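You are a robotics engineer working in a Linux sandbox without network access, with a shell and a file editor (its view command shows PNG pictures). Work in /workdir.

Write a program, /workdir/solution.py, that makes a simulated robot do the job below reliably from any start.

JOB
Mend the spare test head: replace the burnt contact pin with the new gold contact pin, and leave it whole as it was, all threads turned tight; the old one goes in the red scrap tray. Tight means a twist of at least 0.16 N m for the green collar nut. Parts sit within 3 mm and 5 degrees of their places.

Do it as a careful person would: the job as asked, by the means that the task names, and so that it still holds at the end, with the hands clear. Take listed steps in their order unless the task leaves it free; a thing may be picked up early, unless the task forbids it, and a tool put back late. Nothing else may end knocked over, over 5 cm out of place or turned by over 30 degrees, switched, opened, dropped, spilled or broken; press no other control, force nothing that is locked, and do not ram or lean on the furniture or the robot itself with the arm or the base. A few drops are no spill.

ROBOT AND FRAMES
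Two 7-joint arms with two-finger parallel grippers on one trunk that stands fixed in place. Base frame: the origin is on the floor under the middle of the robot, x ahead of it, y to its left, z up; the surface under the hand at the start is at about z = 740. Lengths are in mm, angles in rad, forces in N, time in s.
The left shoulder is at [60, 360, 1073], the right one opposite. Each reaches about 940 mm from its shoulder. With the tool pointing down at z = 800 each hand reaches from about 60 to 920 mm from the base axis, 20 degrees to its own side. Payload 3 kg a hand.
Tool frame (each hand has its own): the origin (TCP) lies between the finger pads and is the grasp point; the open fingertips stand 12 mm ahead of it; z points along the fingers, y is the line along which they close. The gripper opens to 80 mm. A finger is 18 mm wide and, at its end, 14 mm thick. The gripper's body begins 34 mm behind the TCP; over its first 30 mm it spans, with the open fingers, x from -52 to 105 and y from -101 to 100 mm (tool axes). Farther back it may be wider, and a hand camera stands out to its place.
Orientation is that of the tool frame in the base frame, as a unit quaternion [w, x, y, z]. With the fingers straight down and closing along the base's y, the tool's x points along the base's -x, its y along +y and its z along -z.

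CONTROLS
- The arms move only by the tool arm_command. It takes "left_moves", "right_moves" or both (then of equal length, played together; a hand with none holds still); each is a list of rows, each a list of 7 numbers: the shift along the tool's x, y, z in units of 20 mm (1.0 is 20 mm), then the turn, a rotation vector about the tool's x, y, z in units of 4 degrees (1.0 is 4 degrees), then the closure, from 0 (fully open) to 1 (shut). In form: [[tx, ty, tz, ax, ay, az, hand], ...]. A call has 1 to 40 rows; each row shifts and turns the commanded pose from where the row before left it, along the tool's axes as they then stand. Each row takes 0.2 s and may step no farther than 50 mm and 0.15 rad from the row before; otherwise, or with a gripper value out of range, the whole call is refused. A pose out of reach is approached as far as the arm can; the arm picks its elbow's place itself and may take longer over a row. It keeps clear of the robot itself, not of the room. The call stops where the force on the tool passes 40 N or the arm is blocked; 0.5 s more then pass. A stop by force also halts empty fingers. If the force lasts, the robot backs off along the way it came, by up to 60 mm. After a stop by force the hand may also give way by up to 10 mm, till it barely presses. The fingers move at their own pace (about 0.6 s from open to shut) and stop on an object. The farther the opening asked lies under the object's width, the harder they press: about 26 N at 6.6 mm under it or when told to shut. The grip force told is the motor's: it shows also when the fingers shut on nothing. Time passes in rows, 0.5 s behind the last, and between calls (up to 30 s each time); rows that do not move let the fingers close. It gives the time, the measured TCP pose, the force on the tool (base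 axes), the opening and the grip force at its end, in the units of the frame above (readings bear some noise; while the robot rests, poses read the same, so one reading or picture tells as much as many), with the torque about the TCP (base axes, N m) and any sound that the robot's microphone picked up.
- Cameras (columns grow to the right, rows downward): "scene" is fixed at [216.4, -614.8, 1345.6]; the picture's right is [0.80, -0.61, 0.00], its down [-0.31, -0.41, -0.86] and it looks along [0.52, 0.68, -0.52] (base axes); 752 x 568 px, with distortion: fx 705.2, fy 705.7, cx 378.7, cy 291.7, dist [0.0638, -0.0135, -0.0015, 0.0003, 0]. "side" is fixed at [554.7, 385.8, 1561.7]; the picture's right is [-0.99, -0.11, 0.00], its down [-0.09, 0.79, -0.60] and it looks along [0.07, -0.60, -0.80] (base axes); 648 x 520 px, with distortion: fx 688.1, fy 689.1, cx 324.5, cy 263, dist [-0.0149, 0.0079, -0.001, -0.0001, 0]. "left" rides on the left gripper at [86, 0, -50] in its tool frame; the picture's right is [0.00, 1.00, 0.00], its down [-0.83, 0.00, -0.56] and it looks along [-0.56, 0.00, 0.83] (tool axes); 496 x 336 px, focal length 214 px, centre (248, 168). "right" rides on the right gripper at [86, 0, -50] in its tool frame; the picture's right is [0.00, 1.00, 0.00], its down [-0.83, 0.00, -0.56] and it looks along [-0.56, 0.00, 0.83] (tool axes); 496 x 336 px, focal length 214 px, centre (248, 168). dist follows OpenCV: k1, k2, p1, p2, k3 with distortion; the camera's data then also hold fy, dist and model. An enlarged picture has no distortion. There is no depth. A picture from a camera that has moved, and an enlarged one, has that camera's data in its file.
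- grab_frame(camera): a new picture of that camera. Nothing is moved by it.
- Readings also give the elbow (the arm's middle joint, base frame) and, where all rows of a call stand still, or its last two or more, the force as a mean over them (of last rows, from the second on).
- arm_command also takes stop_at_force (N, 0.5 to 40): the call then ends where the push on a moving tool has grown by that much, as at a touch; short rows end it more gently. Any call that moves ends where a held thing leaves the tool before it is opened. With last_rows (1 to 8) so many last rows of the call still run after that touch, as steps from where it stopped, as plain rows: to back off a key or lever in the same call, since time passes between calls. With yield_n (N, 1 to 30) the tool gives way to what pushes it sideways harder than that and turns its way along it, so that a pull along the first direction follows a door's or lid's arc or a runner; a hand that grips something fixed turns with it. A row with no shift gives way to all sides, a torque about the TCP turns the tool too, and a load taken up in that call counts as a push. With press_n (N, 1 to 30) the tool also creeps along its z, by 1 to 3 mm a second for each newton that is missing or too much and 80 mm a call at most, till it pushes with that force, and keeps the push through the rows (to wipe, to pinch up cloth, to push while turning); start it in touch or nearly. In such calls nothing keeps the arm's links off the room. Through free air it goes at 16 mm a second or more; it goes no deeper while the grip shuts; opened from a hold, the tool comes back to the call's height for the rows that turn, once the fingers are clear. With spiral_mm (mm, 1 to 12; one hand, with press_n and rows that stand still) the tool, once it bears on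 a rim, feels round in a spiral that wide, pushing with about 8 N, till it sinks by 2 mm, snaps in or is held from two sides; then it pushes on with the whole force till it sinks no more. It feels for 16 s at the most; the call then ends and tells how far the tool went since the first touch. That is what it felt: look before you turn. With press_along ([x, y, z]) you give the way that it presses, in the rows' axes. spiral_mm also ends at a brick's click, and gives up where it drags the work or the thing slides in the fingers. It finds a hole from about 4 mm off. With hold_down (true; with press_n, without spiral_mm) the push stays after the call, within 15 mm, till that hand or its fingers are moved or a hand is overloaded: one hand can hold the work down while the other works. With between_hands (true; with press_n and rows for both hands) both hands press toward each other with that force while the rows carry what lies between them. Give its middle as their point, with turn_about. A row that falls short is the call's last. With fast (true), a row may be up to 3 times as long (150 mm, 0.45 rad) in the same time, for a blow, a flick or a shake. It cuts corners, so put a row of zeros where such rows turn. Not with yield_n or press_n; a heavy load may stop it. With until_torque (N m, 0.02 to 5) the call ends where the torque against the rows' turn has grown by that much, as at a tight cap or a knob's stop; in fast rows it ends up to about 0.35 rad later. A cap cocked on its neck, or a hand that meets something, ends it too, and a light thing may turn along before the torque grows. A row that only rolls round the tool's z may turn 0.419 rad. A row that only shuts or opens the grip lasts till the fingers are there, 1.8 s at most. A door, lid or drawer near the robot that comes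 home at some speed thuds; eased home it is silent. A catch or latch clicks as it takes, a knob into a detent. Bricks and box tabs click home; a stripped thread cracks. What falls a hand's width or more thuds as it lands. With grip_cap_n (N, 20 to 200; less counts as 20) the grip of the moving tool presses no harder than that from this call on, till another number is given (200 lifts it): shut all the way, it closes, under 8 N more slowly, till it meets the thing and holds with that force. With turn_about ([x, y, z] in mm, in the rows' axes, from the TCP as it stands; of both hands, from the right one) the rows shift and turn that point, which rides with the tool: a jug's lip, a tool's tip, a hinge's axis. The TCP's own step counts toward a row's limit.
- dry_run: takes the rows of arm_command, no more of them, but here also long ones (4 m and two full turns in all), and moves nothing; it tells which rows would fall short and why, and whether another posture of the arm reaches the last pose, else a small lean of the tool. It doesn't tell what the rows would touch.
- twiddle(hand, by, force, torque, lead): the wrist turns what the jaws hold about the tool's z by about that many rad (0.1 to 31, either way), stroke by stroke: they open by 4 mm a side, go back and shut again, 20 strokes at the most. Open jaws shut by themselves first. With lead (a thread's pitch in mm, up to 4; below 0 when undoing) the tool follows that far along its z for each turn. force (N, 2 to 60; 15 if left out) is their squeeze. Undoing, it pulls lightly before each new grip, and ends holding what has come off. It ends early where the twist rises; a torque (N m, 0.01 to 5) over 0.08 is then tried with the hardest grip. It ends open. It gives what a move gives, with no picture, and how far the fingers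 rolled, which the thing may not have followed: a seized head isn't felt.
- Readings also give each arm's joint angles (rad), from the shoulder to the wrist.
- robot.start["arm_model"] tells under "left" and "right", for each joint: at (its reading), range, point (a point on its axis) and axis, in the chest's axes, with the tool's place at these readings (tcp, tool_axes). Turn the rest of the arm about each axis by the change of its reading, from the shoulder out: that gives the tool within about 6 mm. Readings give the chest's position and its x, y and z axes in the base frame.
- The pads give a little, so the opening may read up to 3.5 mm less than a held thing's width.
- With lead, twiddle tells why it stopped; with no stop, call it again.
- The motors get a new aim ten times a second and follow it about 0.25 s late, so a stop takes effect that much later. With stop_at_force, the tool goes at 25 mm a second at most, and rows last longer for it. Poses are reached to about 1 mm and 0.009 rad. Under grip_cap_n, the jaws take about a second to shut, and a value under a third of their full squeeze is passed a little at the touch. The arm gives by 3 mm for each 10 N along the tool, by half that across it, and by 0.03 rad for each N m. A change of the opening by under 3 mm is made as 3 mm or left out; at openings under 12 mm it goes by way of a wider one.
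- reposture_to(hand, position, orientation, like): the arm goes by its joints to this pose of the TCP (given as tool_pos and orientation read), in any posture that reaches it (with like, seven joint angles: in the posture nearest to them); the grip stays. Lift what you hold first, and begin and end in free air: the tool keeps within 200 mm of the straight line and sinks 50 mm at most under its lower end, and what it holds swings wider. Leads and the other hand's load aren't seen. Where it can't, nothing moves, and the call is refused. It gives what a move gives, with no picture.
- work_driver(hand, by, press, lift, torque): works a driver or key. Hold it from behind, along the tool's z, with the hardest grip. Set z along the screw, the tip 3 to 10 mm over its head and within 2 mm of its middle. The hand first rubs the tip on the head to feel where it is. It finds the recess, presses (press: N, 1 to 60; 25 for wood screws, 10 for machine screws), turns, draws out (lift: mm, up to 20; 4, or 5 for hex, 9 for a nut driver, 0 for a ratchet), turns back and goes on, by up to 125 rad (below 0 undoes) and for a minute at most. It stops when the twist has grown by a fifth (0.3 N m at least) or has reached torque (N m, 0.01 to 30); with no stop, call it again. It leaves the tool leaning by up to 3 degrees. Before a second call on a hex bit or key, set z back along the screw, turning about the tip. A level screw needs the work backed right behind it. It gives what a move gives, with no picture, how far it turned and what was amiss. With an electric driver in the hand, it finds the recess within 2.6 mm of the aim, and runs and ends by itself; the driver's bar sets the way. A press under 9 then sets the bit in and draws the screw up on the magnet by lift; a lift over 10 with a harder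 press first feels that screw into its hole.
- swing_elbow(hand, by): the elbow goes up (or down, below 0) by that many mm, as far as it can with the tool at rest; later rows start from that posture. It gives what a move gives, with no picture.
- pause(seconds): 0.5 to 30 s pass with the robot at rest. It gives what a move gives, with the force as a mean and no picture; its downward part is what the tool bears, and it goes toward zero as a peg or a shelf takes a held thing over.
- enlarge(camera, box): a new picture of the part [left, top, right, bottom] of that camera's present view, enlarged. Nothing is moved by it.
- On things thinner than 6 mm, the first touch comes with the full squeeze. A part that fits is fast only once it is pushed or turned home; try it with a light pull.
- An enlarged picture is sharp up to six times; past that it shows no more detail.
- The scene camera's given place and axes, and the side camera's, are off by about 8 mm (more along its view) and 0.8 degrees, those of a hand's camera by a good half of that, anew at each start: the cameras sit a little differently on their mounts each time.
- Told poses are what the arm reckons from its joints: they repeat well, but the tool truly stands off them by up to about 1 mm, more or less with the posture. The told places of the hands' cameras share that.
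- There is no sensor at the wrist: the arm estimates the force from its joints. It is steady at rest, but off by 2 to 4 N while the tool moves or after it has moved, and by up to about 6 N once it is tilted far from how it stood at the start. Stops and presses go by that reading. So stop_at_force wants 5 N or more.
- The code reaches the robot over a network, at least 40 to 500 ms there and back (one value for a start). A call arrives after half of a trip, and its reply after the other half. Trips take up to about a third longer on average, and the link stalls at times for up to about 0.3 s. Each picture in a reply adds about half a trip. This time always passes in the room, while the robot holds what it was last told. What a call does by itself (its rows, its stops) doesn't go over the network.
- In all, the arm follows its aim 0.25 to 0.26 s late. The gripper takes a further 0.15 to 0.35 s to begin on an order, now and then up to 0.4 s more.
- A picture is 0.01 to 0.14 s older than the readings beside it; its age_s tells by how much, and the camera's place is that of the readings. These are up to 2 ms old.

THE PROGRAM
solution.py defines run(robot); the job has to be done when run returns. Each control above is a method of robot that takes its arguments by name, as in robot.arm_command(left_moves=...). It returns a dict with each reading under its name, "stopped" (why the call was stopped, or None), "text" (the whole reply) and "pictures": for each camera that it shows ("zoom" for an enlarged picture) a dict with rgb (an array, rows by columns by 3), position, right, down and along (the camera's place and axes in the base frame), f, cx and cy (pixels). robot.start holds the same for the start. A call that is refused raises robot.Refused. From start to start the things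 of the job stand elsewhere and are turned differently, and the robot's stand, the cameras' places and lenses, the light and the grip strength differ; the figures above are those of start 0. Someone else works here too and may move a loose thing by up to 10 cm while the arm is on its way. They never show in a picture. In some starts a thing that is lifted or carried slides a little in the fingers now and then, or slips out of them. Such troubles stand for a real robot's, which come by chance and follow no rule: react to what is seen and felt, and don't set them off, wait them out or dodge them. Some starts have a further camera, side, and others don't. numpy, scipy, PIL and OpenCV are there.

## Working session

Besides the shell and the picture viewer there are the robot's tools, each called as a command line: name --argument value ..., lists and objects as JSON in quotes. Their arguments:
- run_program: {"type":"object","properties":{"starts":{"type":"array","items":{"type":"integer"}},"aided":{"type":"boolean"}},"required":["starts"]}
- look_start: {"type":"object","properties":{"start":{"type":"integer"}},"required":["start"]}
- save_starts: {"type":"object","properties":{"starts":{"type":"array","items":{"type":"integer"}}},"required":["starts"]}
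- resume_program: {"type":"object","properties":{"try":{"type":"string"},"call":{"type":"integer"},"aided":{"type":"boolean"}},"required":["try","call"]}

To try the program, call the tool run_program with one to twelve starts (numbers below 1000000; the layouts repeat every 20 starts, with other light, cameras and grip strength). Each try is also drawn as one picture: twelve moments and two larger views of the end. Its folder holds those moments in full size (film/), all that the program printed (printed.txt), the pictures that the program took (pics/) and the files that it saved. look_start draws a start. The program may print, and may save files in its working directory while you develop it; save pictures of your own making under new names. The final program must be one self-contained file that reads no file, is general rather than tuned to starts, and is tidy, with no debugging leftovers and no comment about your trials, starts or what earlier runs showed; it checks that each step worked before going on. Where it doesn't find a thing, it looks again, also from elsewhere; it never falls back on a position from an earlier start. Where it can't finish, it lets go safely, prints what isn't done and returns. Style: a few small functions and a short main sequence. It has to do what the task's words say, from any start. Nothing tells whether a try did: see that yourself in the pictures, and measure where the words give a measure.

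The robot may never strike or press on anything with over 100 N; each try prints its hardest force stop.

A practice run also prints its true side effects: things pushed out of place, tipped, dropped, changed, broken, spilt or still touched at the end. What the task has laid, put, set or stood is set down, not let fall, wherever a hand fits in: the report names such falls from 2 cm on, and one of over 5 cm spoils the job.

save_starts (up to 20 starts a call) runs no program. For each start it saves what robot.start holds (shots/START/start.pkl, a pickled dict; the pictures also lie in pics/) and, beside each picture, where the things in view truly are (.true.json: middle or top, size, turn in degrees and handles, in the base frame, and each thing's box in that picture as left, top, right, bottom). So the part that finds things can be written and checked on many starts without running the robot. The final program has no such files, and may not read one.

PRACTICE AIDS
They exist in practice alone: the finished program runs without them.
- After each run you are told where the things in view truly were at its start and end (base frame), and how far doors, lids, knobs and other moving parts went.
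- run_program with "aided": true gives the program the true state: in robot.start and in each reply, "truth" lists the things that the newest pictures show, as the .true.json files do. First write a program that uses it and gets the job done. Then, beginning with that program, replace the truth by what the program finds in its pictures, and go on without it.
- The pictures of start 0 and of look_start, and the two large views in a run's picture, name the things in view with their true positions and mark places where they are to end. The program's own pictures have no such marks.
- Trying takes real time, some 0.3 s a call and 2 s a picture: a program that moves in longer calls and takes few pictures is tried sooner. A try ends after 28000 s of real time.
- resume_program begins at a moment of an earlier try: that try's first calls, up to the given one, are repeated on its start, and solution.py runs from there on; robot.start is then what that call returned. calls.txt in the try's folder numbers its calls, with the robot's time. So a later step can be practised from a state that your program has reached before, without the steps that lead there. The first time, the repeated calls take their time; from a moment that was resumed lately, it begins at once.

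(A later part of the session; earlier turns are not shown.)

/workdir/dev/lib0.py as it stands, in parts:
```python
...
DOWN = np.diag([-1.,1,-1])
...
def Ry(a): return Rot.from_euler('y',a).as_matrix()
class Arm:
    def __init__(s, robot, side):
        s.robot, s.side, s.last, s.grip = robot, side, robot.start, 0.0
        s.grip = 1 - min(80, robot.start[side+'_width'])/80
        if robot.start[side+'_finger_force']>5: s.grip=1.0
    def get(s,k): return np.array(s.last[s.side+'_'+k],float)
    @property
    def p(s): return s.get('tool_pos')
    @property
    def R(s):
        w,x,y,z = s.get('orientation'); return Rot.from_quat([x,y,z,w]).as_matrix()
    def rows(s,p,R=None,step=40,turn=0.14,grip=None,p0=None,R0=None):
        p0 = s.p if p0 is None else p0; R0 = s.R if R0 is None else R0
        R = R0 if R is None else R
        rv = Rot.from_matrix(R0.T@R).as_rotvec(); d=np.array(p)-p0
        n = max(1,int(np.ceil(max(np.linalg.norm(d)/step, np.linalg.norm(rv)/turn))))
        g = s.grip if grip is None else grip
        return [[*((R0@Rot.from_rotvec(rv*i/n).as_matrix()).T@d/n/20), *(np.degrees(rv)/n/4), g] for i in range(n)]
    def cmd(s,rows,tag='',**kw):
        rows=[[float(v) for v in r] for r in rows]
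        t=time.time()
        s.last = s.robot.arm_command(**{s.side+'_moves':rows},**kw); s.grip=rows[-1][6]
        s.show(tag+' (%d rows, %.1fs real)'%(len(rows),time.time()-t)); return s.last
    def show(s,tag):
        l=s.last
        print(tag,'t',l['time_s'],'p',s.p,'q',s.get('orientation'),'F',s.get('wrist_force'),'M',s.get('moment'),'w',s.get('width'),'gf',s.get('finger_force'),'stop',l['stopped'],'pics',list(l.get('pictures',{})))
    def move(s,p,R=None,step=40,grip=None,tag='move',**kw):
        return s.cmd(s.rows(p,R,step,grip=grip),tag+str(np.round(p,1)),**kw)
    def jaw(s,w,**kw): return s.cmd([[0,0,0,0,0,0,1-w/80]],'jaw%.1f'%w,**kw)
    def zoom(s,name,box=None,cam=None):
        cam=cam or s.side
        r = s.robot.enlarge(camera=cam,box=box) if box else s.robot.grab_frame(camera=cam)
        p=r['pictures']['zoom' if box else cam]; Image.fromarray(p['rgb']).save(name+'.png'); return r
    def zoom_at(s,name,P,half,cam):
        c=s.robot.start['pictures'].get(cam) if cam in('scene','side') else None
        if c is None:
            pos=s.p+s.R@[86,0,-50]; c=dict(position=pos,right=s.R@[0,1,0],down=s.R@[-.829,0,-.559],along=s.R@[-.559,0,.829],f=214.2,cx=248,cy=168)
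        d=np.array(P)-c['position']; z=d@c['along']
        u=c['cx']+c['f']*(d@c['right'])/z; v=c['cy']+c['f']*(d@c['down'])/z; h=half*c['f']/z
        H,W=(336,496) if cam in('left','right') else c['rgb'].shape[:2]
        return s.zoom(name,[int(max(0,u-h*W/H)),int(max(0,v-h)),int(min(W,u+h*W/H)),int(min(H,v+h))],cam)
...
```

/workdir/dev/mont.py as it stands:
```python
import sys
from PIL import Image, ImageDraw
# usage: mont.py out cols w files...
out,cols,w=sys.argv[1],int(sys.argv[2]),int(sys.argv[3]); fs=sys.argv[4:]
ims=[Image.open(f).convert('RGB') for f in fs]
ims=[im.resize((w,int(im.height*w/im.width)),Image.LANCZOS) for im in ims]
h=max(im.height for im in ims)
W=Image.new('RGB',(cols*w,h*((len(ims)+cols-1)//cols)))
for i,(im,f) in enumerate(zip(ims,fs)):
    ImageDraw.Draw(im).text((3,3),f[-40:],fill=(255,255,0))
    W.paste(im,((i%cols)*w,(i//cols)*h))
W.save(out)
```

```bash
cd /workdir; python3 - <<'EOF'
s=open('dev/lib0.py').read()
s=s.replace("c=s.robot.start['pictures'].get(cam) if cam in('scene','side') else None",
"""c=None
        if cam in('scene','side'):
            if cam not in CAMS: CAMS[cam]=s.robot.grab_frame(camera=cam)['pictures'][cam]
            c=CAMS[cam]""")
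s=s.replace("class Arm:","CAMS={}\nclass Arm:")
open('dev/lib0.py','w').write(s)
EOF
cat > dev/e3.py <<'EOF'
def run(robot):
    a=Arm(robot,'right')
    H=np.array([700,-10,0.])
    def tr(r):
        for t in r['truth']:
            if 'centre' in t and t['name'] not in('leaflet','red scrap tray','spare pin block'): print('   ',t['name'],t['centre'],t['size'],t['tilt'],t['foot_top_z'])
    a.move(a.p+[0,0,55],step=10)
    a.move(H+[0,0,880],DOWN)
    a.zoom('nut_held'); a.zoom_at('nut_held_z',a.p+[0,0,-10],30,'right')
    a.zoom_at('nut_held_s',H+[0,0,830],70,'scene')
    P=H+[-100,-80,0]
    a.move(P+[0,0,880],DOWN); a.move(P+[0,0,768],DOWN)
    a.move(P+[0,0,752],DOWN,step=1,stop_at_force=5)
    a.jaw(60); a.move(P+[0,0,800],DOWN)
    tr(a.zoom('nut_down')); a.zoom_at('nut_down_z',P+[0,0,750],30,'right')
    a.move(P+[0,0,880],DOWN); a.move(H+[0,0,880],DOWN)
    a.zoom_at('sleeve_z',H+[0,0,815],35,'right'); a.zoom_at('sleeve_s',H+[0,0,810],45,'scene')
    a.move(H+[0,0,824],DOWN,step=20); a.jaw(0)
    a.move(H+[0,0,885],DOWN,step=10)
    tr(a.zoom('sleeve_held')); a.zoom_at('sleeve_held_z',a.p+[0,0,-10],30,'right'); a.zoom_at('sleeve_held_s',H+[0,0,830],70,'scene')
    P=H+[-100,-150,0]
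    a.move(P+[0,0,885],DOWN); a.move(P+[0,0,772],DOWN)
    a.move(P+[0,0,755],DOWN,step=1,stop_at_force=5)
    a.jaw(50); a.move(P+[0,0,810],DOWN)
    tr(a.zoom('sleeve_down')); a.zoom_at('sleeve_down_z',P+[0,0,755],30,'right')
    a.move(P+[0,0,880],DOWN); a.move(H+[0,0,880],DOWN)
    a.zoom_at('ins_z',H+[0,0,815],35,'right'); a.zoom_at('ins_s',H+[0,0,810],45,'scene')
    a.move(H+[0,0,822],DOWN,step=20); a.jaw(0)
    a.move(H+[0,0,885],DOWN,step=10)
    tr(a.zoom('ins_held')); a.zoom_at('ins_held_z',a.p+[0,0,-10],30,'right'); a.zoom_at('ins_held_s',H+[0,0,830],70,'scene')
    P=H+[-170,-115,0]
    a.move(P+[0,0,885],DOWN); a.move(P+[0,0,772],DOWN)
    a.move(P+[0,0,753],DOWN,step=1,stop_at_force=5)
    a.jaw(40); a.move(P+[0,0,810],DOWN)
    tr(a.zoom('ins_down')); a.zoom_at('ins_down_z',P+[0,0,755],30,'right')
    a.move(P+[0,0,880],DOWN); a.move(H+[0,0,880],DOWN)
    a.zoom_at('pin_z',H+[0,0,815],35,'right'); a.zoom_at('pin_s',H+[0,0,810],45,'scene')
    a.move(H+[0,0,818],DOWN,step=20); a.jaw(0)
    a.move(H+[0,0,865],DOWN,step=5)
    tr(a.zoom('pin_held')); a.zoom_at('pin_held_z',a.p+[0,0,-10],35,'right'); a.zoom_at('pin_held_s',H+[0,0,830],70,'scene')
    a.zoom_at('hole_z',H+[0,0,802],25,'right');
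EOF
cat dev/lib0.py dev/e3.py > solution.py; cat runs/004_start0/calls.txt
```

```text
1 1.7 s arm_command
2 3.4 s arm_command
3 4.5 s arm_command
4 4.8 s grab_frame
5 5.6 s enlarge
6 7.1 s arm_command
7 7.5 s enlarge
8 9.1 s arm_command
9 13.5 s arm_command
10 14.7 s arm_command
11 15.0 s enlarge
12 15.9 s grab_frame
13 69.0 s twiddle
14 69.4 s enlarge
15 70.2 s grab_frame
16 105.0 s twiddle
17 105.4 s grab_frame
```

resume_program --try "004_start0" --call 17 --aided true

```text
start 0: the program crashed; ended at 116 s after 9 calls; force stops 0; side effects: probe collar is still touched; picture: runs/005_start0/film.png
truly, at the start (base frame, mm): gold contact pin middle [613.0, 59.0, 775.0], turned -109.0 degrees; steel nose sleeve middle [700.0, -10.0, 817.0], turned -90.0 degrees; green collar nut middle [700.0, -10.0, 803.0], turned -90.0 degrees; burnt contact pin middle [700.0, -10.0, 817.0], turned -90.0 degrees; red scrap tray top [710.0, -230.0, 744.0], turned -90.0 degrees; red scrap tray middle [710.0, -230.0, 752.0], turned -90.0 degrees; spare pin block middle [620.0, 80.0, 750.0], turned -109.0 degrees; leaflet middle [940.0, -203.0, 873.0], turned -102.0 degrees
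truly, at the end (base frame, mm): gold contact pin middle [613.0, 59.0, 775.0], turned -109.0 degrees; steel nose sleeve middle [700.0, -10.0, 817.0], turned -90.0 degrees; green collar nut middle [700.0, -10.0, 868.0], turned -2.0 degrees; burnt contact pin middle [700.0, -10.0, 817.0], turned -90.0 degrees; red scrap tray top [710.0, -230.0, 744.0], turned -90.0 degrees; spare pin block middle [620.0, 80.0, 750.0], turned -109.0 degrees; red scrap tray middle [710.0, -230.0, 752.0], turned -90.0 degrees; leaflet middle [940.0, -203.0, 873.0], turned -102.0 degrees
move[699.3 -10.7 878.4] (6 rows, 3.2s real) t 107.7 p [699.7 -11.3 878.3] q [-0.011  0.875  0.485  0.009] F [-0.2  0.8 -2.4] M [-0.08  0.09 -0.12] w 39.3 gf 25.6 stop None pics []
move[700. -10. 880.] (16 rows, 2.6s real) t 109.8 p [699.2 -11.5 879.2] q [-0.008  0.724  0.69   0.007] F [-0.1  0.7 -0.3] M [-0.09  0.07 -0.02] w 39.3 gf 26.0 stop None pics []
move[600. -90. 880.] (12 rows, 2.3s real) t 113.8 p [699.2 -11.4 879.1] q [-0.008  0.72   0.693  0.007] F [ 0.   0.8 -0.3] M [-0.17  0.08  0.05] w 39.3 gf 25.4 stop None pics []
move[600. -90. 768.] (12 rows, 1.4s real) t 115.0 p [699.2 -11.4 879.1] q [-0.008  0.72   0.693  0.007] F [ 0.1  0.7 -0.3] M [-0.15  0.1   0.05] w 39.3 gf 26.4 stop None pics []
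Traceback (most recent call last):
  File "solution.py", line 67, in run
    a.move(P+[0,0,752],DOWN,step=1,stop_at_force=5)
    ~~~~~~^^^^^^^^^^^^^^^^^^^^^^^^^^^^^^^^^^^^^^^^^
  File "solution.py", line 35, in move
    return s.cmd(s.rows(p,R,step,grip=grip),tag+str(np.round(p,1)),**kw)
           ~~~~~^^^^^^^^^^^^^^^^^^^^^^^^^^^^^^^^^^^^^^^^^^^^^^^^^^^^^^^^
  File "solution.py", line 29, in cmd
    s.last = s.robot.arm_command(**{s.side+'_moves':rows},**kw); s.grip=rows[-1][6]
             ~~~~~~~~~~~~~~~~~~~^^^^^^^^^^^^^^^^^^^^^^^^^^^^^^^
Refused: the rows must be a list of 1 to 40 entries
```

```bash
cd /workdir; python3 - <<'EOF'
s=open('dev/lib0.py').read()
s=s.replace("d=np.array(p)-p0\n","""d=np.array(p)-p0
        if abs(rv[2])>1.0:
            q7=s.get('joint angles')[6]; sg=1 if s.side=='right' else -1
            if not -3.5<q7+sg*rv[2]<1.95: rv=rv*(1-2*np.pi/np.linalg.norm(rv))
""")
s=s.replace("'stop',l['stopped'],'pics',list(l.get('pictures',{})))","'q7',s.get('joint angles')[6],'stop',l['stopped'])")
open('dev/lib0.py','w').write(s)
EOF
cat dev/lib0.py dev/e3.py > solution.py; grep -h "right_joint" runs/004_start0/printed.txt runs/003_start0/printed.txt
```

```text
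right_joint angles: [0.262, 0.496, 0.134, 1.56, -0.073, 1.093, 0.417]
right_joint angles: [0.403, 0.901, 0.126, 1.384, -0.126, 0.869, 0.565]
right_joint angles: [0.145, 0.939, 0.466, 1.408, -0.482, 0.888, -1.833]
```

resume_program --try "004_start0" --call 17 --aided true

```text
start 0: the program ran to its end; ended at 193 s after 58 calls; force stops 0; side effects: burnt pin is still touched; picture: runs/006_start0/film.png
truly, at the start (base frame, mm): gold contact pin middle [613.0, 59.0, 775.0], turned -109.0 degrees; steel nose sleeve middle [700.0, -10.0, 817.0], turned -90.0 degrees; green collar nut middle [700.0, -10.0, 803.0], turned -90.0 degrees; burnt contact pin middle [700.0, -10.0, 817.0], turned -90.0 degrees; red scrap tray top [710.0, -230.0, 744.0], turned -90.0 degrees; red scrap tray middle [710.0, -230.0, 752.0], turned -90.0 degrees; spare pin block middle [620.0, 80.0, 750.0], turned -109.0 degrees; leaflet middle [940.0, -203.0, 873.0], turned -102.0 degrees
truly, at the end (base frame, mm): gold contact pin middle [613.0, 59.0, 775.0], turned -109.0 degrees; white pin insulator middle [531.0, -124.0, 753.0], turned -90.0 degrees; steel nose sleeve middle [600.0, -160.0, 755.0], turned -90.0 degrees; green collar nut middle [599.0, -89.0, 749.0], turned 90.0 degrees; burnt contact pin middle [700.0, -9.0, 863.0], turned -79.0 degrees; red scrap tray top [710.0, -230.0, 744.0], turned -90.0 degrees; spare pin block middle [620.0, 80.0, 750.0], turned -109.0 degrees; red scrap tray middle [710.0, -230.0, 752.0], turned -90.0 degrees; leaflet middle [940.0, -203.0, 873.0], turned -102.0 degrees
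0.18 -0.08] w 18.5 gf 25.8 q7 0.476 stop None
move[ 530. -125.  772.] (3 rows, 1.5s real) t 169.3 p [ 530.2 -124.9  772.8] q [0. 0. 1. 0.] F [ 0.3  1.1 -1.6] M [-0.06  0.02 -0.09] w 18.5 gf 25.9 q7 0.496 stop None
move[ 530. -125.  753.] (20 rows, 3.2s real) t 173.3 p [ 531.5 -125.1  759.8] q [-0.001  0.     1.     0.   ] F [ 0.5  0.9 -0.7] M [-0.04  0.18 -0.01] w 18.5 gf 26.2 q7 0.496 stop stopped in row 15 (right hand): the force on the tool changed by as much as was asked; the commanded pose now lies on the row's line, as far along as the tool got
jaw40.0 (1 rows, 2.2s real) t 175.6 p [ 529.9 -125.   759.9] q [-0.001  0.     1.     0.   ] F [ 0.6  1.1 -0.8] M [-0.09  0.24 -0.04] w 40.5 gf 0.0 q7 0.496 stop None
move[ 530. -125.  810.] (2 rows, 0.7s real) t 176.9 p [ 530.1 -125.1  809.8] q [0.002 0.    1.    0.003] F [ 0.2  0.5 -1. ] M [-0.02  0.07 -0.09] w 40.5 gf 0.0 q7 0.485 stop None
    gold contact pin [613.0, 59.0, 775.0] [12.0, 12.0, 59.0] 0 [746.0, 805.0]
    white pin insulator [531.0, -124.0, 753.0] [19.0, 18.0, 25.0] 0 [740.0, 765.0]
    steel nose sleeve [600.0, -160.0, 755.0] [29.0, 29.0, 29.0] 0 [740.0, 769.0]
    green collar nut [599.0, -89.0, 749.0] [40.0, 40.0, 17.0] 0 [740.0, 757.0]
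    burnt contact pin [700.0, -10.0, 817.0] [12.0, 12.0, 59.0] 0 [788.0, 847.0]
move[ 530. -125.  880.] (2 rows, 0.9s real) t 179.8 p [ 529.  -124.5  879.4] q [ 0.003  0.     1.    -0.003] F [ 1.3  0.3 -1.9] M [-0.08  0.2  -0.23] w 40.5 gf 0.0 q7 0.492 stop None
move[700. -10. 880.] (6 rows, 1.1s real) t 181.9 p [700.1  -9.7 879.2] q [-0.003  0.     1.     0.   ] F [ 0.4  0.2 -1.3] M [-0.15  0.08  0.  ] w 40.5 gf 0.1 q7 0.52 stop None
move[700. -10. 818.] (4 rows, 1.3s real) t 185.1 p [700.2  -9.5 818.6] q [-0.002  0.     1.     0.001] F [ 0.2 -0.1 -0.5] M [-0.01  0.07 -0.01] w 40.5 gf 0.0 q7 0.522 stop None
jaw0.0 (1 rows, 1.1s real) t 186.9 p [700.2 -10.  818.5] q [-0.002  0.     1.     0.001] F [ 0.4 -1.  -0.7] M [-0.02  0.11  0.02] w 11.1 gf 25.5 q7 0.522 stop None
move[700. -10. 865.] (10 rows, 2.2s real) t 189.8 p [700.8  -9.7 864.5] q [ 0.002  0.     1.    -0.001] F [-0.4 -0.1 -2.4] M [ 0.    0.05 -0.25] w 11.2 gf 26.2 q7 0.525 stop None
    gold contact pin [613.0, 59.0, 775.0] [12.0, 12.0, 59.0] 0 [746.0, 805.0]
    steel nose sleeve [600.0, -160.0, 755.0] [29.0, 29.0, 29.0] 0 [740.0, 769.0]
    green collar nut [599.0, -89.0, 749.0] [40.0, 40.0, 17.0] 0 [740.0, 757.0]
    burnt contact pin [700.0, -9.0, 863.0] [12.0, 12.0, 59.0] 1 [834.0, 893.0]
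```

```bash
cd /workdir/runs/006_start0; cut -c1-175 printed.txt | head -50; python3 /workdir/dev/mont.py /tmp/a.png 4 496 nut_held.png nut_held_z.png nut_down_z.png sleeve_z.png sleeve_held.png sleeve_held_z.png sleeve_down_z.png ins_z.png ins_held.png ins_held_z.png ins_down_z.png pin_z.png pin_held.png pin_held_z.png hole_z.png ins_down.png;  python3 /workdir/dev/mont.py /tmp/b.png 3 600 sleeve_s.png ins_s.png pin_s.png nut_held_s.png ins_held_s.png pin_held_s.png
```

```text
move[699.3 -10.7 878.4] (6 rows, 2.3s real) t 107.7 p [699.8 -11.3 879. ] q [-0.011  0.875  0.485  0.009] F [-0.3  0.4 -2.6] M [-0.05  0.08 -0.1 ] w 39.3 gf 25.6 q7 -3.334 sto
move[700. -10. 880.] (30 rows, 7.2s real) t 114.7 p [698.8 -11.1 878.8] q [ 0.003 -0.003  1.    -0.002] F [-0.1 -0.8 -0.9] M [ 0.05  0.13 -0.02] w 39.3 gf 25.6 q7 0.511 stop N
move[600. -90. 880.] (4 rows, 2.0s real) t 119.3 p [599.8 -90.8 880.2] q [-0.001  0.001  1.     0.002] F [ 1.4  1.2 -1.1] M [-0.11  0.37 -0.1 ] w 39.3 gf 26.0 q7 0.473 stop No
move[600. -90. 768.] (3 rows, 1.5s real) t 120.9 p [600.3 -88.8 768.5] q [0.    0.    1.    0.002] F [-0.7  0.5 -0.5] M [-0.1  -0.02 -0.03] w 39.3 gf 26.4 q7 0.482 stop None
move[600. -90. 752.] (17 rows, 2.5s real) t 123.6 p [599.9 -89.7 760.5] q [-0.001  0.     1.     0.001] F [-0.2  0.1 -0.3] M [ 0.04  0.05 -0.14] w 39.3 gf 26.2 q7 0.482 stop s
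jaw60.0 (1 rows, 2.0s real) t 125.1 p [599.9 -89.7 760.5] q [-0.001  0.     1.     0.001] F [-0.2  0.  -0.5] M [ 0.06  0.04 -0.13] w 60.4 gf 0.0 q7 0.482 stop None
move[600. -90. 800.] (1 rows, 0.8s real) t 126.5 p [599.7 -90.7 798.9] q [-0.001  0.     1.    -0.001] F [ 0.6  0.  -1.6] M [-0.08  0.23 -0.07] w 60.4 gf 0.1 q7 0.483 stop Non
    gold contact pin [613.0, 59.0, 775.0] [12.0, 12.0, 59.0] 0 [746.0, 805.0]
    steel nose sleeve [700.0, -10.0, 817.0] [29.0, 29.0, 29.0] 0 [802.0, 831.0]
    green collar nut [599.0, -89.0, 749.0] [40.0, 40.0, 17.0] 0 [740.0, 757.0]
    burnt contact pin [700.0, -10.0, 817.0] [12.0, 12.0, 59.0] 0 [788.0, 847.0]
move[600. -90. 880.] (3 rows, 1.0s real) t 129.3 p [600.4 -89.3 881.4] q [ 0.001  0.001  1.    -0.001] F [-0.5 -0.2 -1. ] M [ 0.08  0.02 -0.19] w 60.4 gf 0.0 q7 0.482 stop Non
move[700. -10. 880.] (4 rows, 0.9s real) t 131.1 p [699.4  -9.2 879. ] q [-0.001  0.     1.    -0.002] F [-1.2  0.2 -1.9] M [-0.17 -0.06 -0.12] w 60.4 gf 0.1 q7 0.518 stop Non
move[700. -10. 824.] (3 rows, 1.0s real) t 134.2 p [700.9 -10.2 825.1] q [0.    0.    1.    0.001] F [ 0.4 -0.8 -1. ] M [-0.01  0.15 -0.12] w 60.4 gf 0.0 q7 0.517 stop None
jaw0.0 (1 rows, 1.4s real) t 135.9 p [701.  -10.2 824.4] q [0.    0.    1.    0.001] F [ 0.6 -0.4 -1.3] M [-0.03  0.16 -0.08] w 24.8 gf 25.8 q7 0.517 stop None
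move[700. -10. 885.] (7 rows, 2.6s real) t 138.2 p [700.  -10.4 885. ] q [0.    0.    1.    0.001] F [ 0.5  1.6 -2.4] M [-0.15  0.09 -0.13] w 24.8 gf 26.0 q7 0.515 stop None
    gold contact pin [613.0, 59.0, 775.0] [12.0, 12.0, 59.0] 0 [746.0, 805.0]
    white pin insulator [700.0, -10.0, 815.0] [19.0, 18.0, 25.0] 0 [802.0, 827.0]
    steel nose sleeve [699.0, -10.0, 877.0] [29.0, 29.0, 29.0] 0 [863.0, 892.0]
    green collar nut [599.0, -89.0, 749.0] [40.0, 40.0, 17.0] 0 [740.0, 757.0]
    burnt contact pin [700.0, -10.0, 817.0] [12.0, 12.0, 59.0] 0 [788.0, 847.0]
move[ 600. -160.  885.] (5 rows, 2.3s real) t 142.3 p [ 599.8 -160.1  884.3] q [-0.001  0.     1.     0.001] F [ 1.5  0.8 -1.1] M [ 0.05  0.31 -0.03] w 24.8 gf 25.0 q7 0.36 st
move[ 600. -160.  772.] (3 rows, 1.5s real) t 143.8 p [ 600.3 -160.6  772.3] q [0.    0.    1.    0.001] F [-0.6  0.5 -1.8] M [-0.13 -0.03 -0.04] w 24.8 gf 26.3 q7 0.363 stop 
move[ 600. -160.  755.] (18 rows, 3.3s real) t 147.4 p [ 601.  -160.1  762.8] q [0.    0.    1.    0.001] F [-0.2  0.7 -2. ] M [-0.06  0.14  0.01] w 24.8 gf 26.2 q7 0.365 stop
jaw50.0 (1 rows, 2.3s real) t 148.9 p [ 600.6 -159.7  762.9] q [ 0.003  0.     1.    -0.002] F [ 0.5  0.4 -2.1] M [-0.05  0.14 -0.04] w 49.8 gf 0.0 q7 0.374 stop None
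move[ 600. -160.  810.] (2 rows, 0.8s real) t 150.4 p [ 599.7 -160.3  810.2] q [0.    0.    1.    0.001] F [ 0.   0.6 -1.6] M [-0.2   0.07 -0.13] w 49.8 gf 0.1 q7 0.363 stop N
    gold contact pin [613.0, 59.0, 775.0] [12.0, 12.0, 59.0] 0 [746.0, 805.0]
    white pin insulator [700.0, -10.0, 815.0] [19.0, 18.0, 25.0] 0 [802.0, 827.0]
    steel nose sleeve [600.0, -160.0, 755.0] [29.0, 29.0, 29.0] 0 [740.0, 769.0]
    green collar nut [599.0, -89.0, 749.0] [40.0, 40.0, 17.0] 0 [740.0, 757.0]
    burnt contact pin [700.0, -10.0, 817.0] [12.0, 12.0, 59.0] 0 [788.0, 847.0]
move[ 600. -160.  880.] (2 rows, 0.8s real) t 153.0 p [ 599.8 -159.8  879. ] q [0.    0.    1.    0.001] F [ 0.   0.6 -1.4] M [-0.11  0.16 -0.04] w 49.8 gf 0.1 q7 0.361 stop N
move[700. -10. 880.] (5 rows, 1.1s real) t 154.9 p [700.1  -9.3 880.2] q [-0.003  0.     1.    -0.003] F [-0.5  0.2 -1.3] M [-0.13 -0.09 -0.08] w 49.8 gf 0.0 q7 0.52 stop None
move[700. -10. 822.] (3 rows, 1.1s real) t 158.2 p [700.3 -10.4 821.5] q [0.    0.    1.    0.003] F [ 0.9  0.1 -1.7] M [-0.03  0.13 -0.04] w 49.8 gf 0.0 q7 0.518 stop None
jaw0.0 (1 rows, 1.4s real) t 160.3 p [700.2 -10.4 821.5] q [0.    0.    1.    0.003] F [ 1.   0.  -1.8] M [-0.01  0.14 -0.04] w 18.5 gf 26.1 q7 0.518 stop None
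move[700. -10. 885.] (7 rows, 2.2s real) t 162.6 p [699.7  -9.5 885.4] q [ 0.001  0.     1.    -0.003] F [ 1.7  0.5 -0.5] M [-0.11  0.08 -0.09] w 18.5 gf 26.0 q7 0.525 stop No
    gold contact pin [613.0, 59.0, 775.0] [12.0, 12.0, 59.0] 0 [746.0, 805.0]
    white pin insulator [700.0, -9.0, 879.0] [19.0, 18.0, 25.0] 1 [866.0, 891.0]
    steel nose sleeve [600.0, -160.0, 755.0] [29.0, 29.0, 29.0] 0 [740.0, 769.0]
    green collar nut [599.0, -89.0, 749.0] [40.0, 40.0, 17.0] 0 [740.0, 757.0]
    burnt contact pin [700.0, -10.0, 817.0] [12.0, 12.0, 59.0] 0 [788.0, 847.0]
move[ 530. -125.  885.] (6 rows, 3.1s real) t 167.9 p [ 530.6 -125.1  884.9] q [-0.001  0.     1.     0.   ] F [ 1.2  0.9 -1.1] M [-0.02  0.18 -0.08] w 18.5 gf 25.8 q7 0.476 s
move[ 530. -125.  772.] (3 rows, 1.5s real) t 169.3 p [ 530.2 -124.9  772.8] q [0. 0. 1. 0.] F [ 0.3  1.1 -1.6] M [-0.06  0.02 -0.09] w 18.5 gf 25.9 q7 0.496 stop None
move[ 530. -125.  753.] (20 rows, 3.2s real) t 173.3 p [ 531.5 -125.1  759.8] q [-0.001  0.     1.     0.   ] F [ 0.5  0.9 -0.7] M [-0.04  0.18 -0.01] w 18.5 gf 26.2 q7 0.496 
jaw40.0 (1 rows, 2.2s real) t 175.6 p [ 529.9 -125.   759.9] q [-0.001  0.     1.     0.   ] F [ 0.6  1.1 -0.8] M [-0.09  0.24 -0.04] w 40.5 gf 0.0 q7 0.496 stop None
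move[ 530. -125.  810.] (2 rows, 0.7s real) t 176.9 p [ 530.1 -125.1  809.8] q [0.002 0.    1.    0.003] F [ 0.2  0.5 -1. ] M [-0.02  0.07 -0.09] w 40.5 gf 0.0 q7 0.485 stop N
    gold contact pin [613.0, 59.0, 775.0] [12.0, 12.0, 59.0] 0 [746.0, 805.0]
    white pin insulator [531.0, -124.0, 753.0] [19.0, 18.0, 25.0] 0 [740.0, 765.0]
    steel nose sleeve [600.0, -160.0, 755.0] [29.0, 29.0, 29.0] 0 [740.0, 769.0]
    green collar nut [599.0, -89.0, 749.0] [40.0, 40.0, 17.0] 0 [740.0, 757.0]
```

View /tmp/a.png

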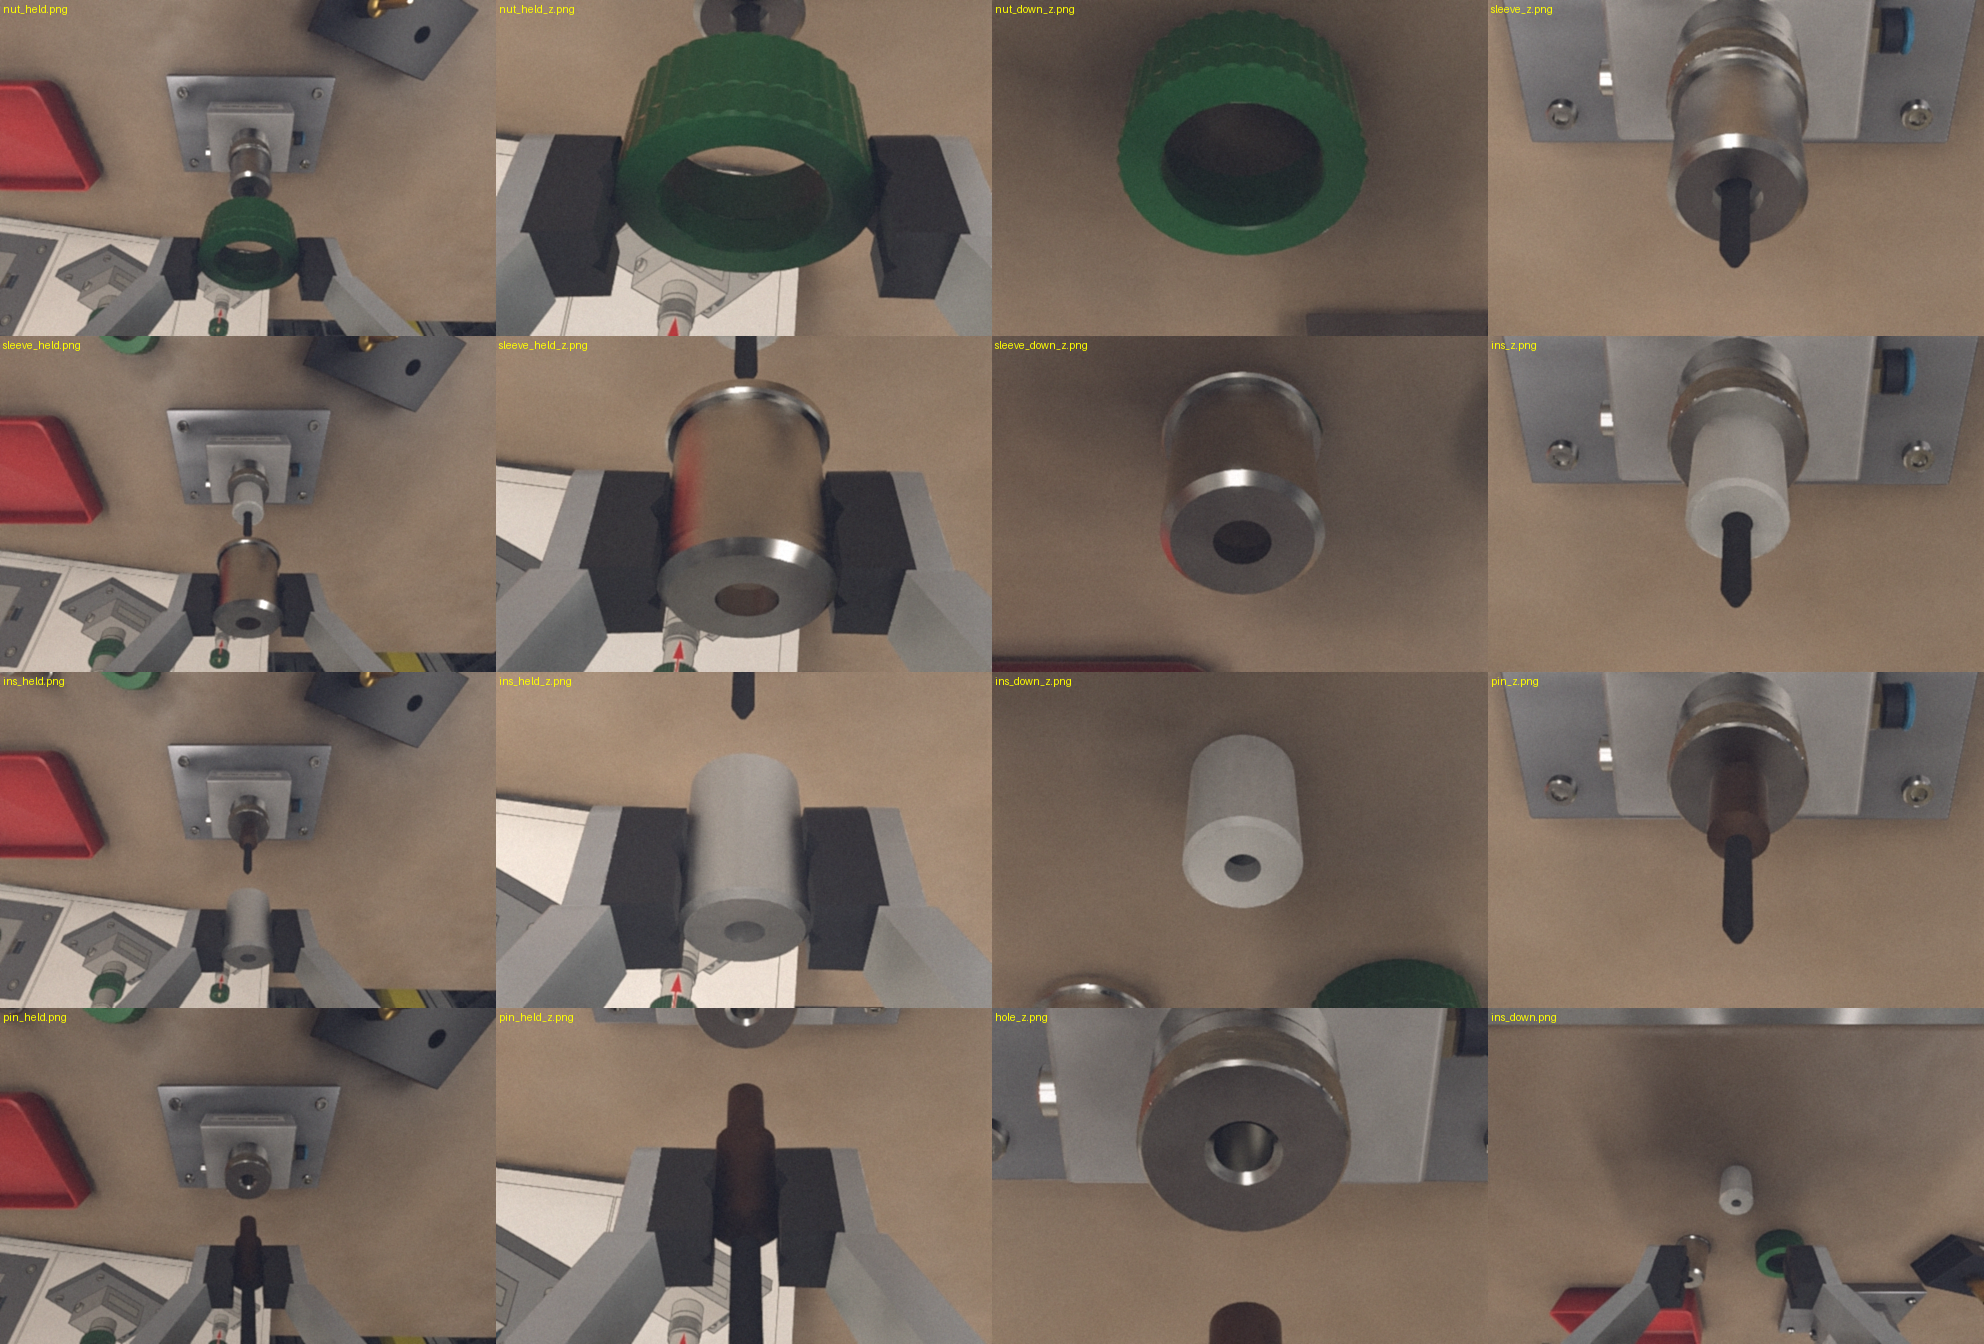

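View /tmp/b.png

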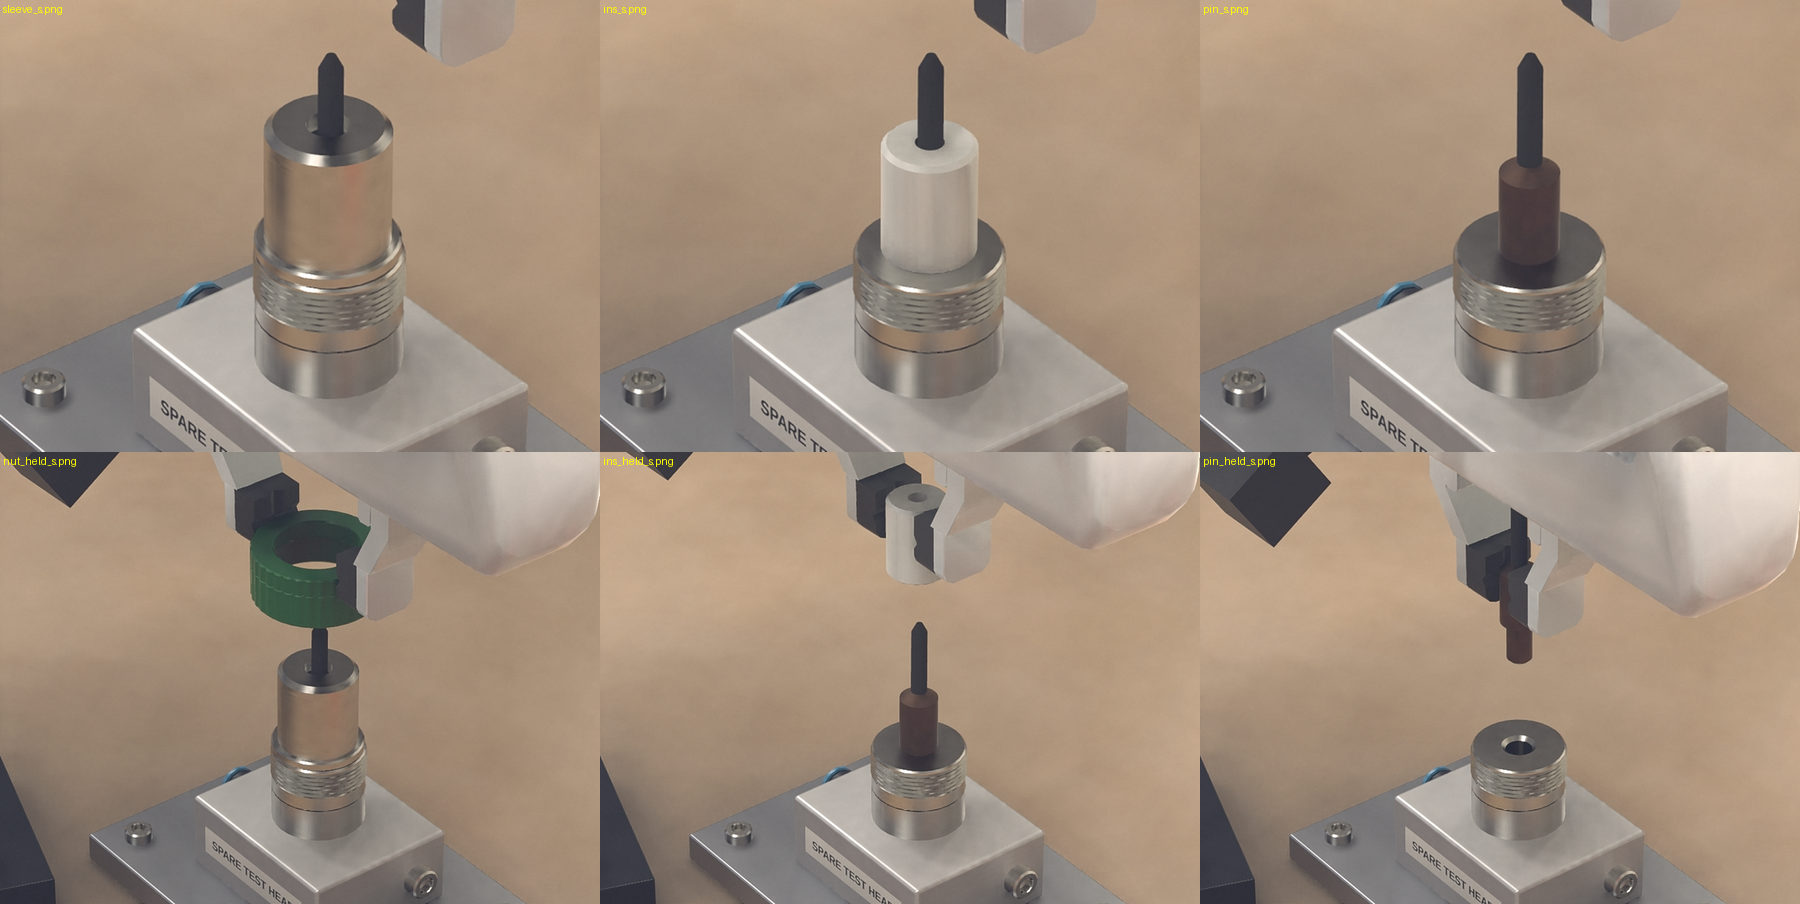

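```bash
cd /workdir; cat > dev/e4.py <<'EOF'
def run(robot):
    a=Arm(robot,'right')
    H=np.array([700,-10,0.])
    def sh(t): print(t, a.last['time_s'], np.round(a.p-H,1), np.round(Rot.from_matrix(a.R@DOWN.T).as_rotvec()*1000), a.get('wrist_force'), a.get('joint angles'))
    a.show=lambda t:None
    a.move(H+[0,0,900],DOWN); sh('move')
    for i in range(3): a.cmd([[0,0,0,0,0,0,0]]); sh('zero')
    a.last=robot.pause(seconds=3); sh('pause')
    for i in range(8): a.cmd([[-0.25/20,0,0,0,0,0,0]]); sh('+x.25')
    for i in range(8): a.cmd([[0.25/20,0,0,0,0,0,0]]); sh('-x.25')
    for i in range(6): a.cmd([[0,0.25/20,0,0,0,0,0]]); sh('+y.25')
    for i in range(6): a.cmd([[0,-0.25/20,0,0,0,0,0]]); sh('-y.25')
    for i in range(10): a.cmd([[0,0,2/20,0,0,0,0]]); sh('-z2')
    for i in range(4): a.cmd([[0,0,-1/20,0,0,0,0]]*5); sh('+z5')
    for i in range(4): a.cmd([[0,0,1/20,0,0,0,0]]*5); sh('-z5')
    a.move(H+[-150,-50,900],DOWN); sh('move')
    a.zoom_at('f_s',a.p,60,'scene')
    a.zoom('f1',[90,220,210,310]); a.jaw(20); a.zoom('f2',[170,220,326,320]); a.jaw(0); a.zoom('f3',[170,220,326,320])
EOF
cat dev/lib0.py dev/e4.py > solution.py
```

```text
(no output)
```

run_program --starts '[0]' --aided true

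```text
start 0: the program ran to its end; ended at 76 s after 59 calls; force stops 0; side effects: none; picture: runs/007_start0/film.png
truly, at the start (base frame, mm): gold contact pin middle [613.0, 59.0, 775.0], turned -109.0 degrees; steel nose sleeve middle [700.0, -10.0, 817.0], turned -90.0 degrees; green collar nut middle [700.0, -10.0, 803.0], turned -90.0 degrees; burnt contact pin middle [700.0, -10.0, 817.0], turned -90.0 degrees; red scrap tray top [710.0, -230.0, 744.0], turned -90.0 degrees; red scrap tray middle [710.0, -230.0, 752.0], turned -90.0 degrees; spare pin block middle [620.0, 80.0, 750.0], turned -109.0 degrees; leaflet middle [940.0, -203.0, 873.0], turned -102.0 degrees
truly, at the end (base frame, mm): gold contact pin middle [613.0, 59.0, 775.0], turned -109.0 degrees; steel nose sleeve middle [700.0, -10.0, 817.0], turned -90.0 degrees; green collar nut middle [700.0, -10.0, 803.0], turned -90.0 degrees; burnt contact pin middle [700.0, -10.0, 817.0], turned -90.0 degrees; red scrap tray top [710.0, -230.0, 744.0], turned -90.0 degrees; spare pin block middle [620.0, 80.0, 750.0], turned -109.0 degrees; red scrap tray middle [710.0, -230.0, 752.0], turned -90.0 degrees; leaflet middle [940.0, -203.0, 873.0], turned -102.0 degrees
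3  1.403 -0.117  0.997  0.564]
-y.25 40.8 [ 2.000e-01 -1.000e-01  9.005e+02] [ 0.  2. -2.] [-0.5 -0.1 -0.7] [ 0.393  0.752  0.143  1.401 -0.115  0.997  0.562]
-z2 42.0 [0.000e+00 1.000e-01 8.983e+02] [ 0.  2. -2.] [ 0.1 -0.7 -0.3] [ 0.393  0.756  0.143  1.401 -0.117  0.993  0.564]
-z2 43.2 [2.000e-01 2.000e-01 8.963e+02] [ 0.  2. -2.] [ 0.2 -0.9 -0.3] [ 0.393  0.759  0.143  1.401 -0.117  0.99   0.564]
-z2 44.4 [2.000e-01 4.000e-01 8.943e+02] [ 0.  2. -2.] [ 0.1 -0.8 -0.6] [ 0.393  0.761  0.143  1.403 -0.117  0.986  0.564]
-z2 45.5 [3.000e-01 2.000e-01 8.932e+02] [ 0.  2. -2.] [ 0.  -0.3  0. ] [ 0.393  0.763  0.141  1.403 -0.117  0.984  0.564]
-z2 46.6 [0.000e+00 1.000e-01 8.907e+02] [ 0.  2. -2.] [ 0.2 -0.4  0.4] [ 0.393  0.766  0.141  1.403 -0.117  0.981  0.564]
-z2 47.7 [1.000e-01 0.000e+00 8.885e+02] [ 0.  2. -2.] [ 0.5 -0.2  0.2] [ 0.394  0.77   0.141  1.405 -0.119  0.977  0.564]
-z2 48.8 [  0.    0.  886.3] [ 0.  2. -2.] [0.2 0.  0.3] [ 0.394  0.773  0.141  1.405 -0.119  0.974  0.564]
-z2 50.0 [ 1.000e-01 -1.000e-01  8.844e+02] [ 0.  2. -2.] [ 0.1 -0.4 -0.4] [ 0.394  0.775  0.14   1.405 -0.119  0.97   0.564]
-z2 51.1 [ 1.000e-01 -2.000e-01  8.826e+02] [ 0.  2. -2.] [ 0.7 -0.2 -0.5] [ 0.394  0.778  0.14   1.405 -0.119  0.967  0.564]
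-z2 52.2 [1.000e-01 1.000e-01 8.805e+02] [ 0.  2. -2.] [ 0.7 -0.1 -0.4] [ 0.394  0.782  0.14   1.405 -0.119  0.965  0.564]
+z5 54.1 [0.000e+00 3.000e-01 8.853e+02] [ 0.  2. -2.] [ 0.7 -0.4 -1.6] [ 0.394  0.773  0.14   1.407 -0.119  0.97   0.564]
+z5 56.0 [-2.000e-01  4.000e-01  8.902e+02] [ 0.  2. -2.] [ 0.6 -0.6 -2. ] [ 0.394  0.766  0.141  1.405 -0.117  0.979  0.564]
+z5 57.9 [-3.000e-01  2.000e-01  8.958e+02] [ 0.  2. -2.] [ 0.8 -0.7 -1.9] [ 0.393  0.757  0.141  1.405 -0.115  0.988  0.564]
+z5 59.9 [-3.000e-01 -1.000e-01  9.004e+02] [ 0.  2. -2.] [ 0.6 -0.8 -2.2] [ 0.393  0.75   0.143  1.405 -0.115  0.995  0.562]
-z5 61.8 [-4.000e-01 -3.000e-01  8.953e+02] [ 0.  2. -2.] [ 0.  -0.5 -0.4] [ 0.393  0.757  0.141  1.407 -0.115  0.986  0.564]
-z5 63.7 [-5.000e-01 -2.000e-01  8.906e+02] [ 0.  2. -2.] [-0.4 -0.4 -0.3] [ 0.394  0.764  0.14   1.407 -0.117  0.979  0.564]
-z5 65.6 [-1.000e-01 -2.000e-01  8.857e+02] [ 0.  2. -2.] [-0.8 -0.3 -0.5] [ 0.394  0.773  0.14   1.407 -0.117  0.972  0.564]
-z5 67.5 [ 1.000e-01 -1.000e-01  8.809e+02] [ 0.  2. -2.] [-0.9  0.   0. ] [ 0.394  0.78   0.138  1.407 -0.119  0.963  0.564]
move 69.2 [-151.   -50.3  899.1] [ 2. -4. -2.] [ 0.7  1.5 -2.5] [ 0.377  0.318  0.175  2.135 -0.086  0.693  0.611]
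```

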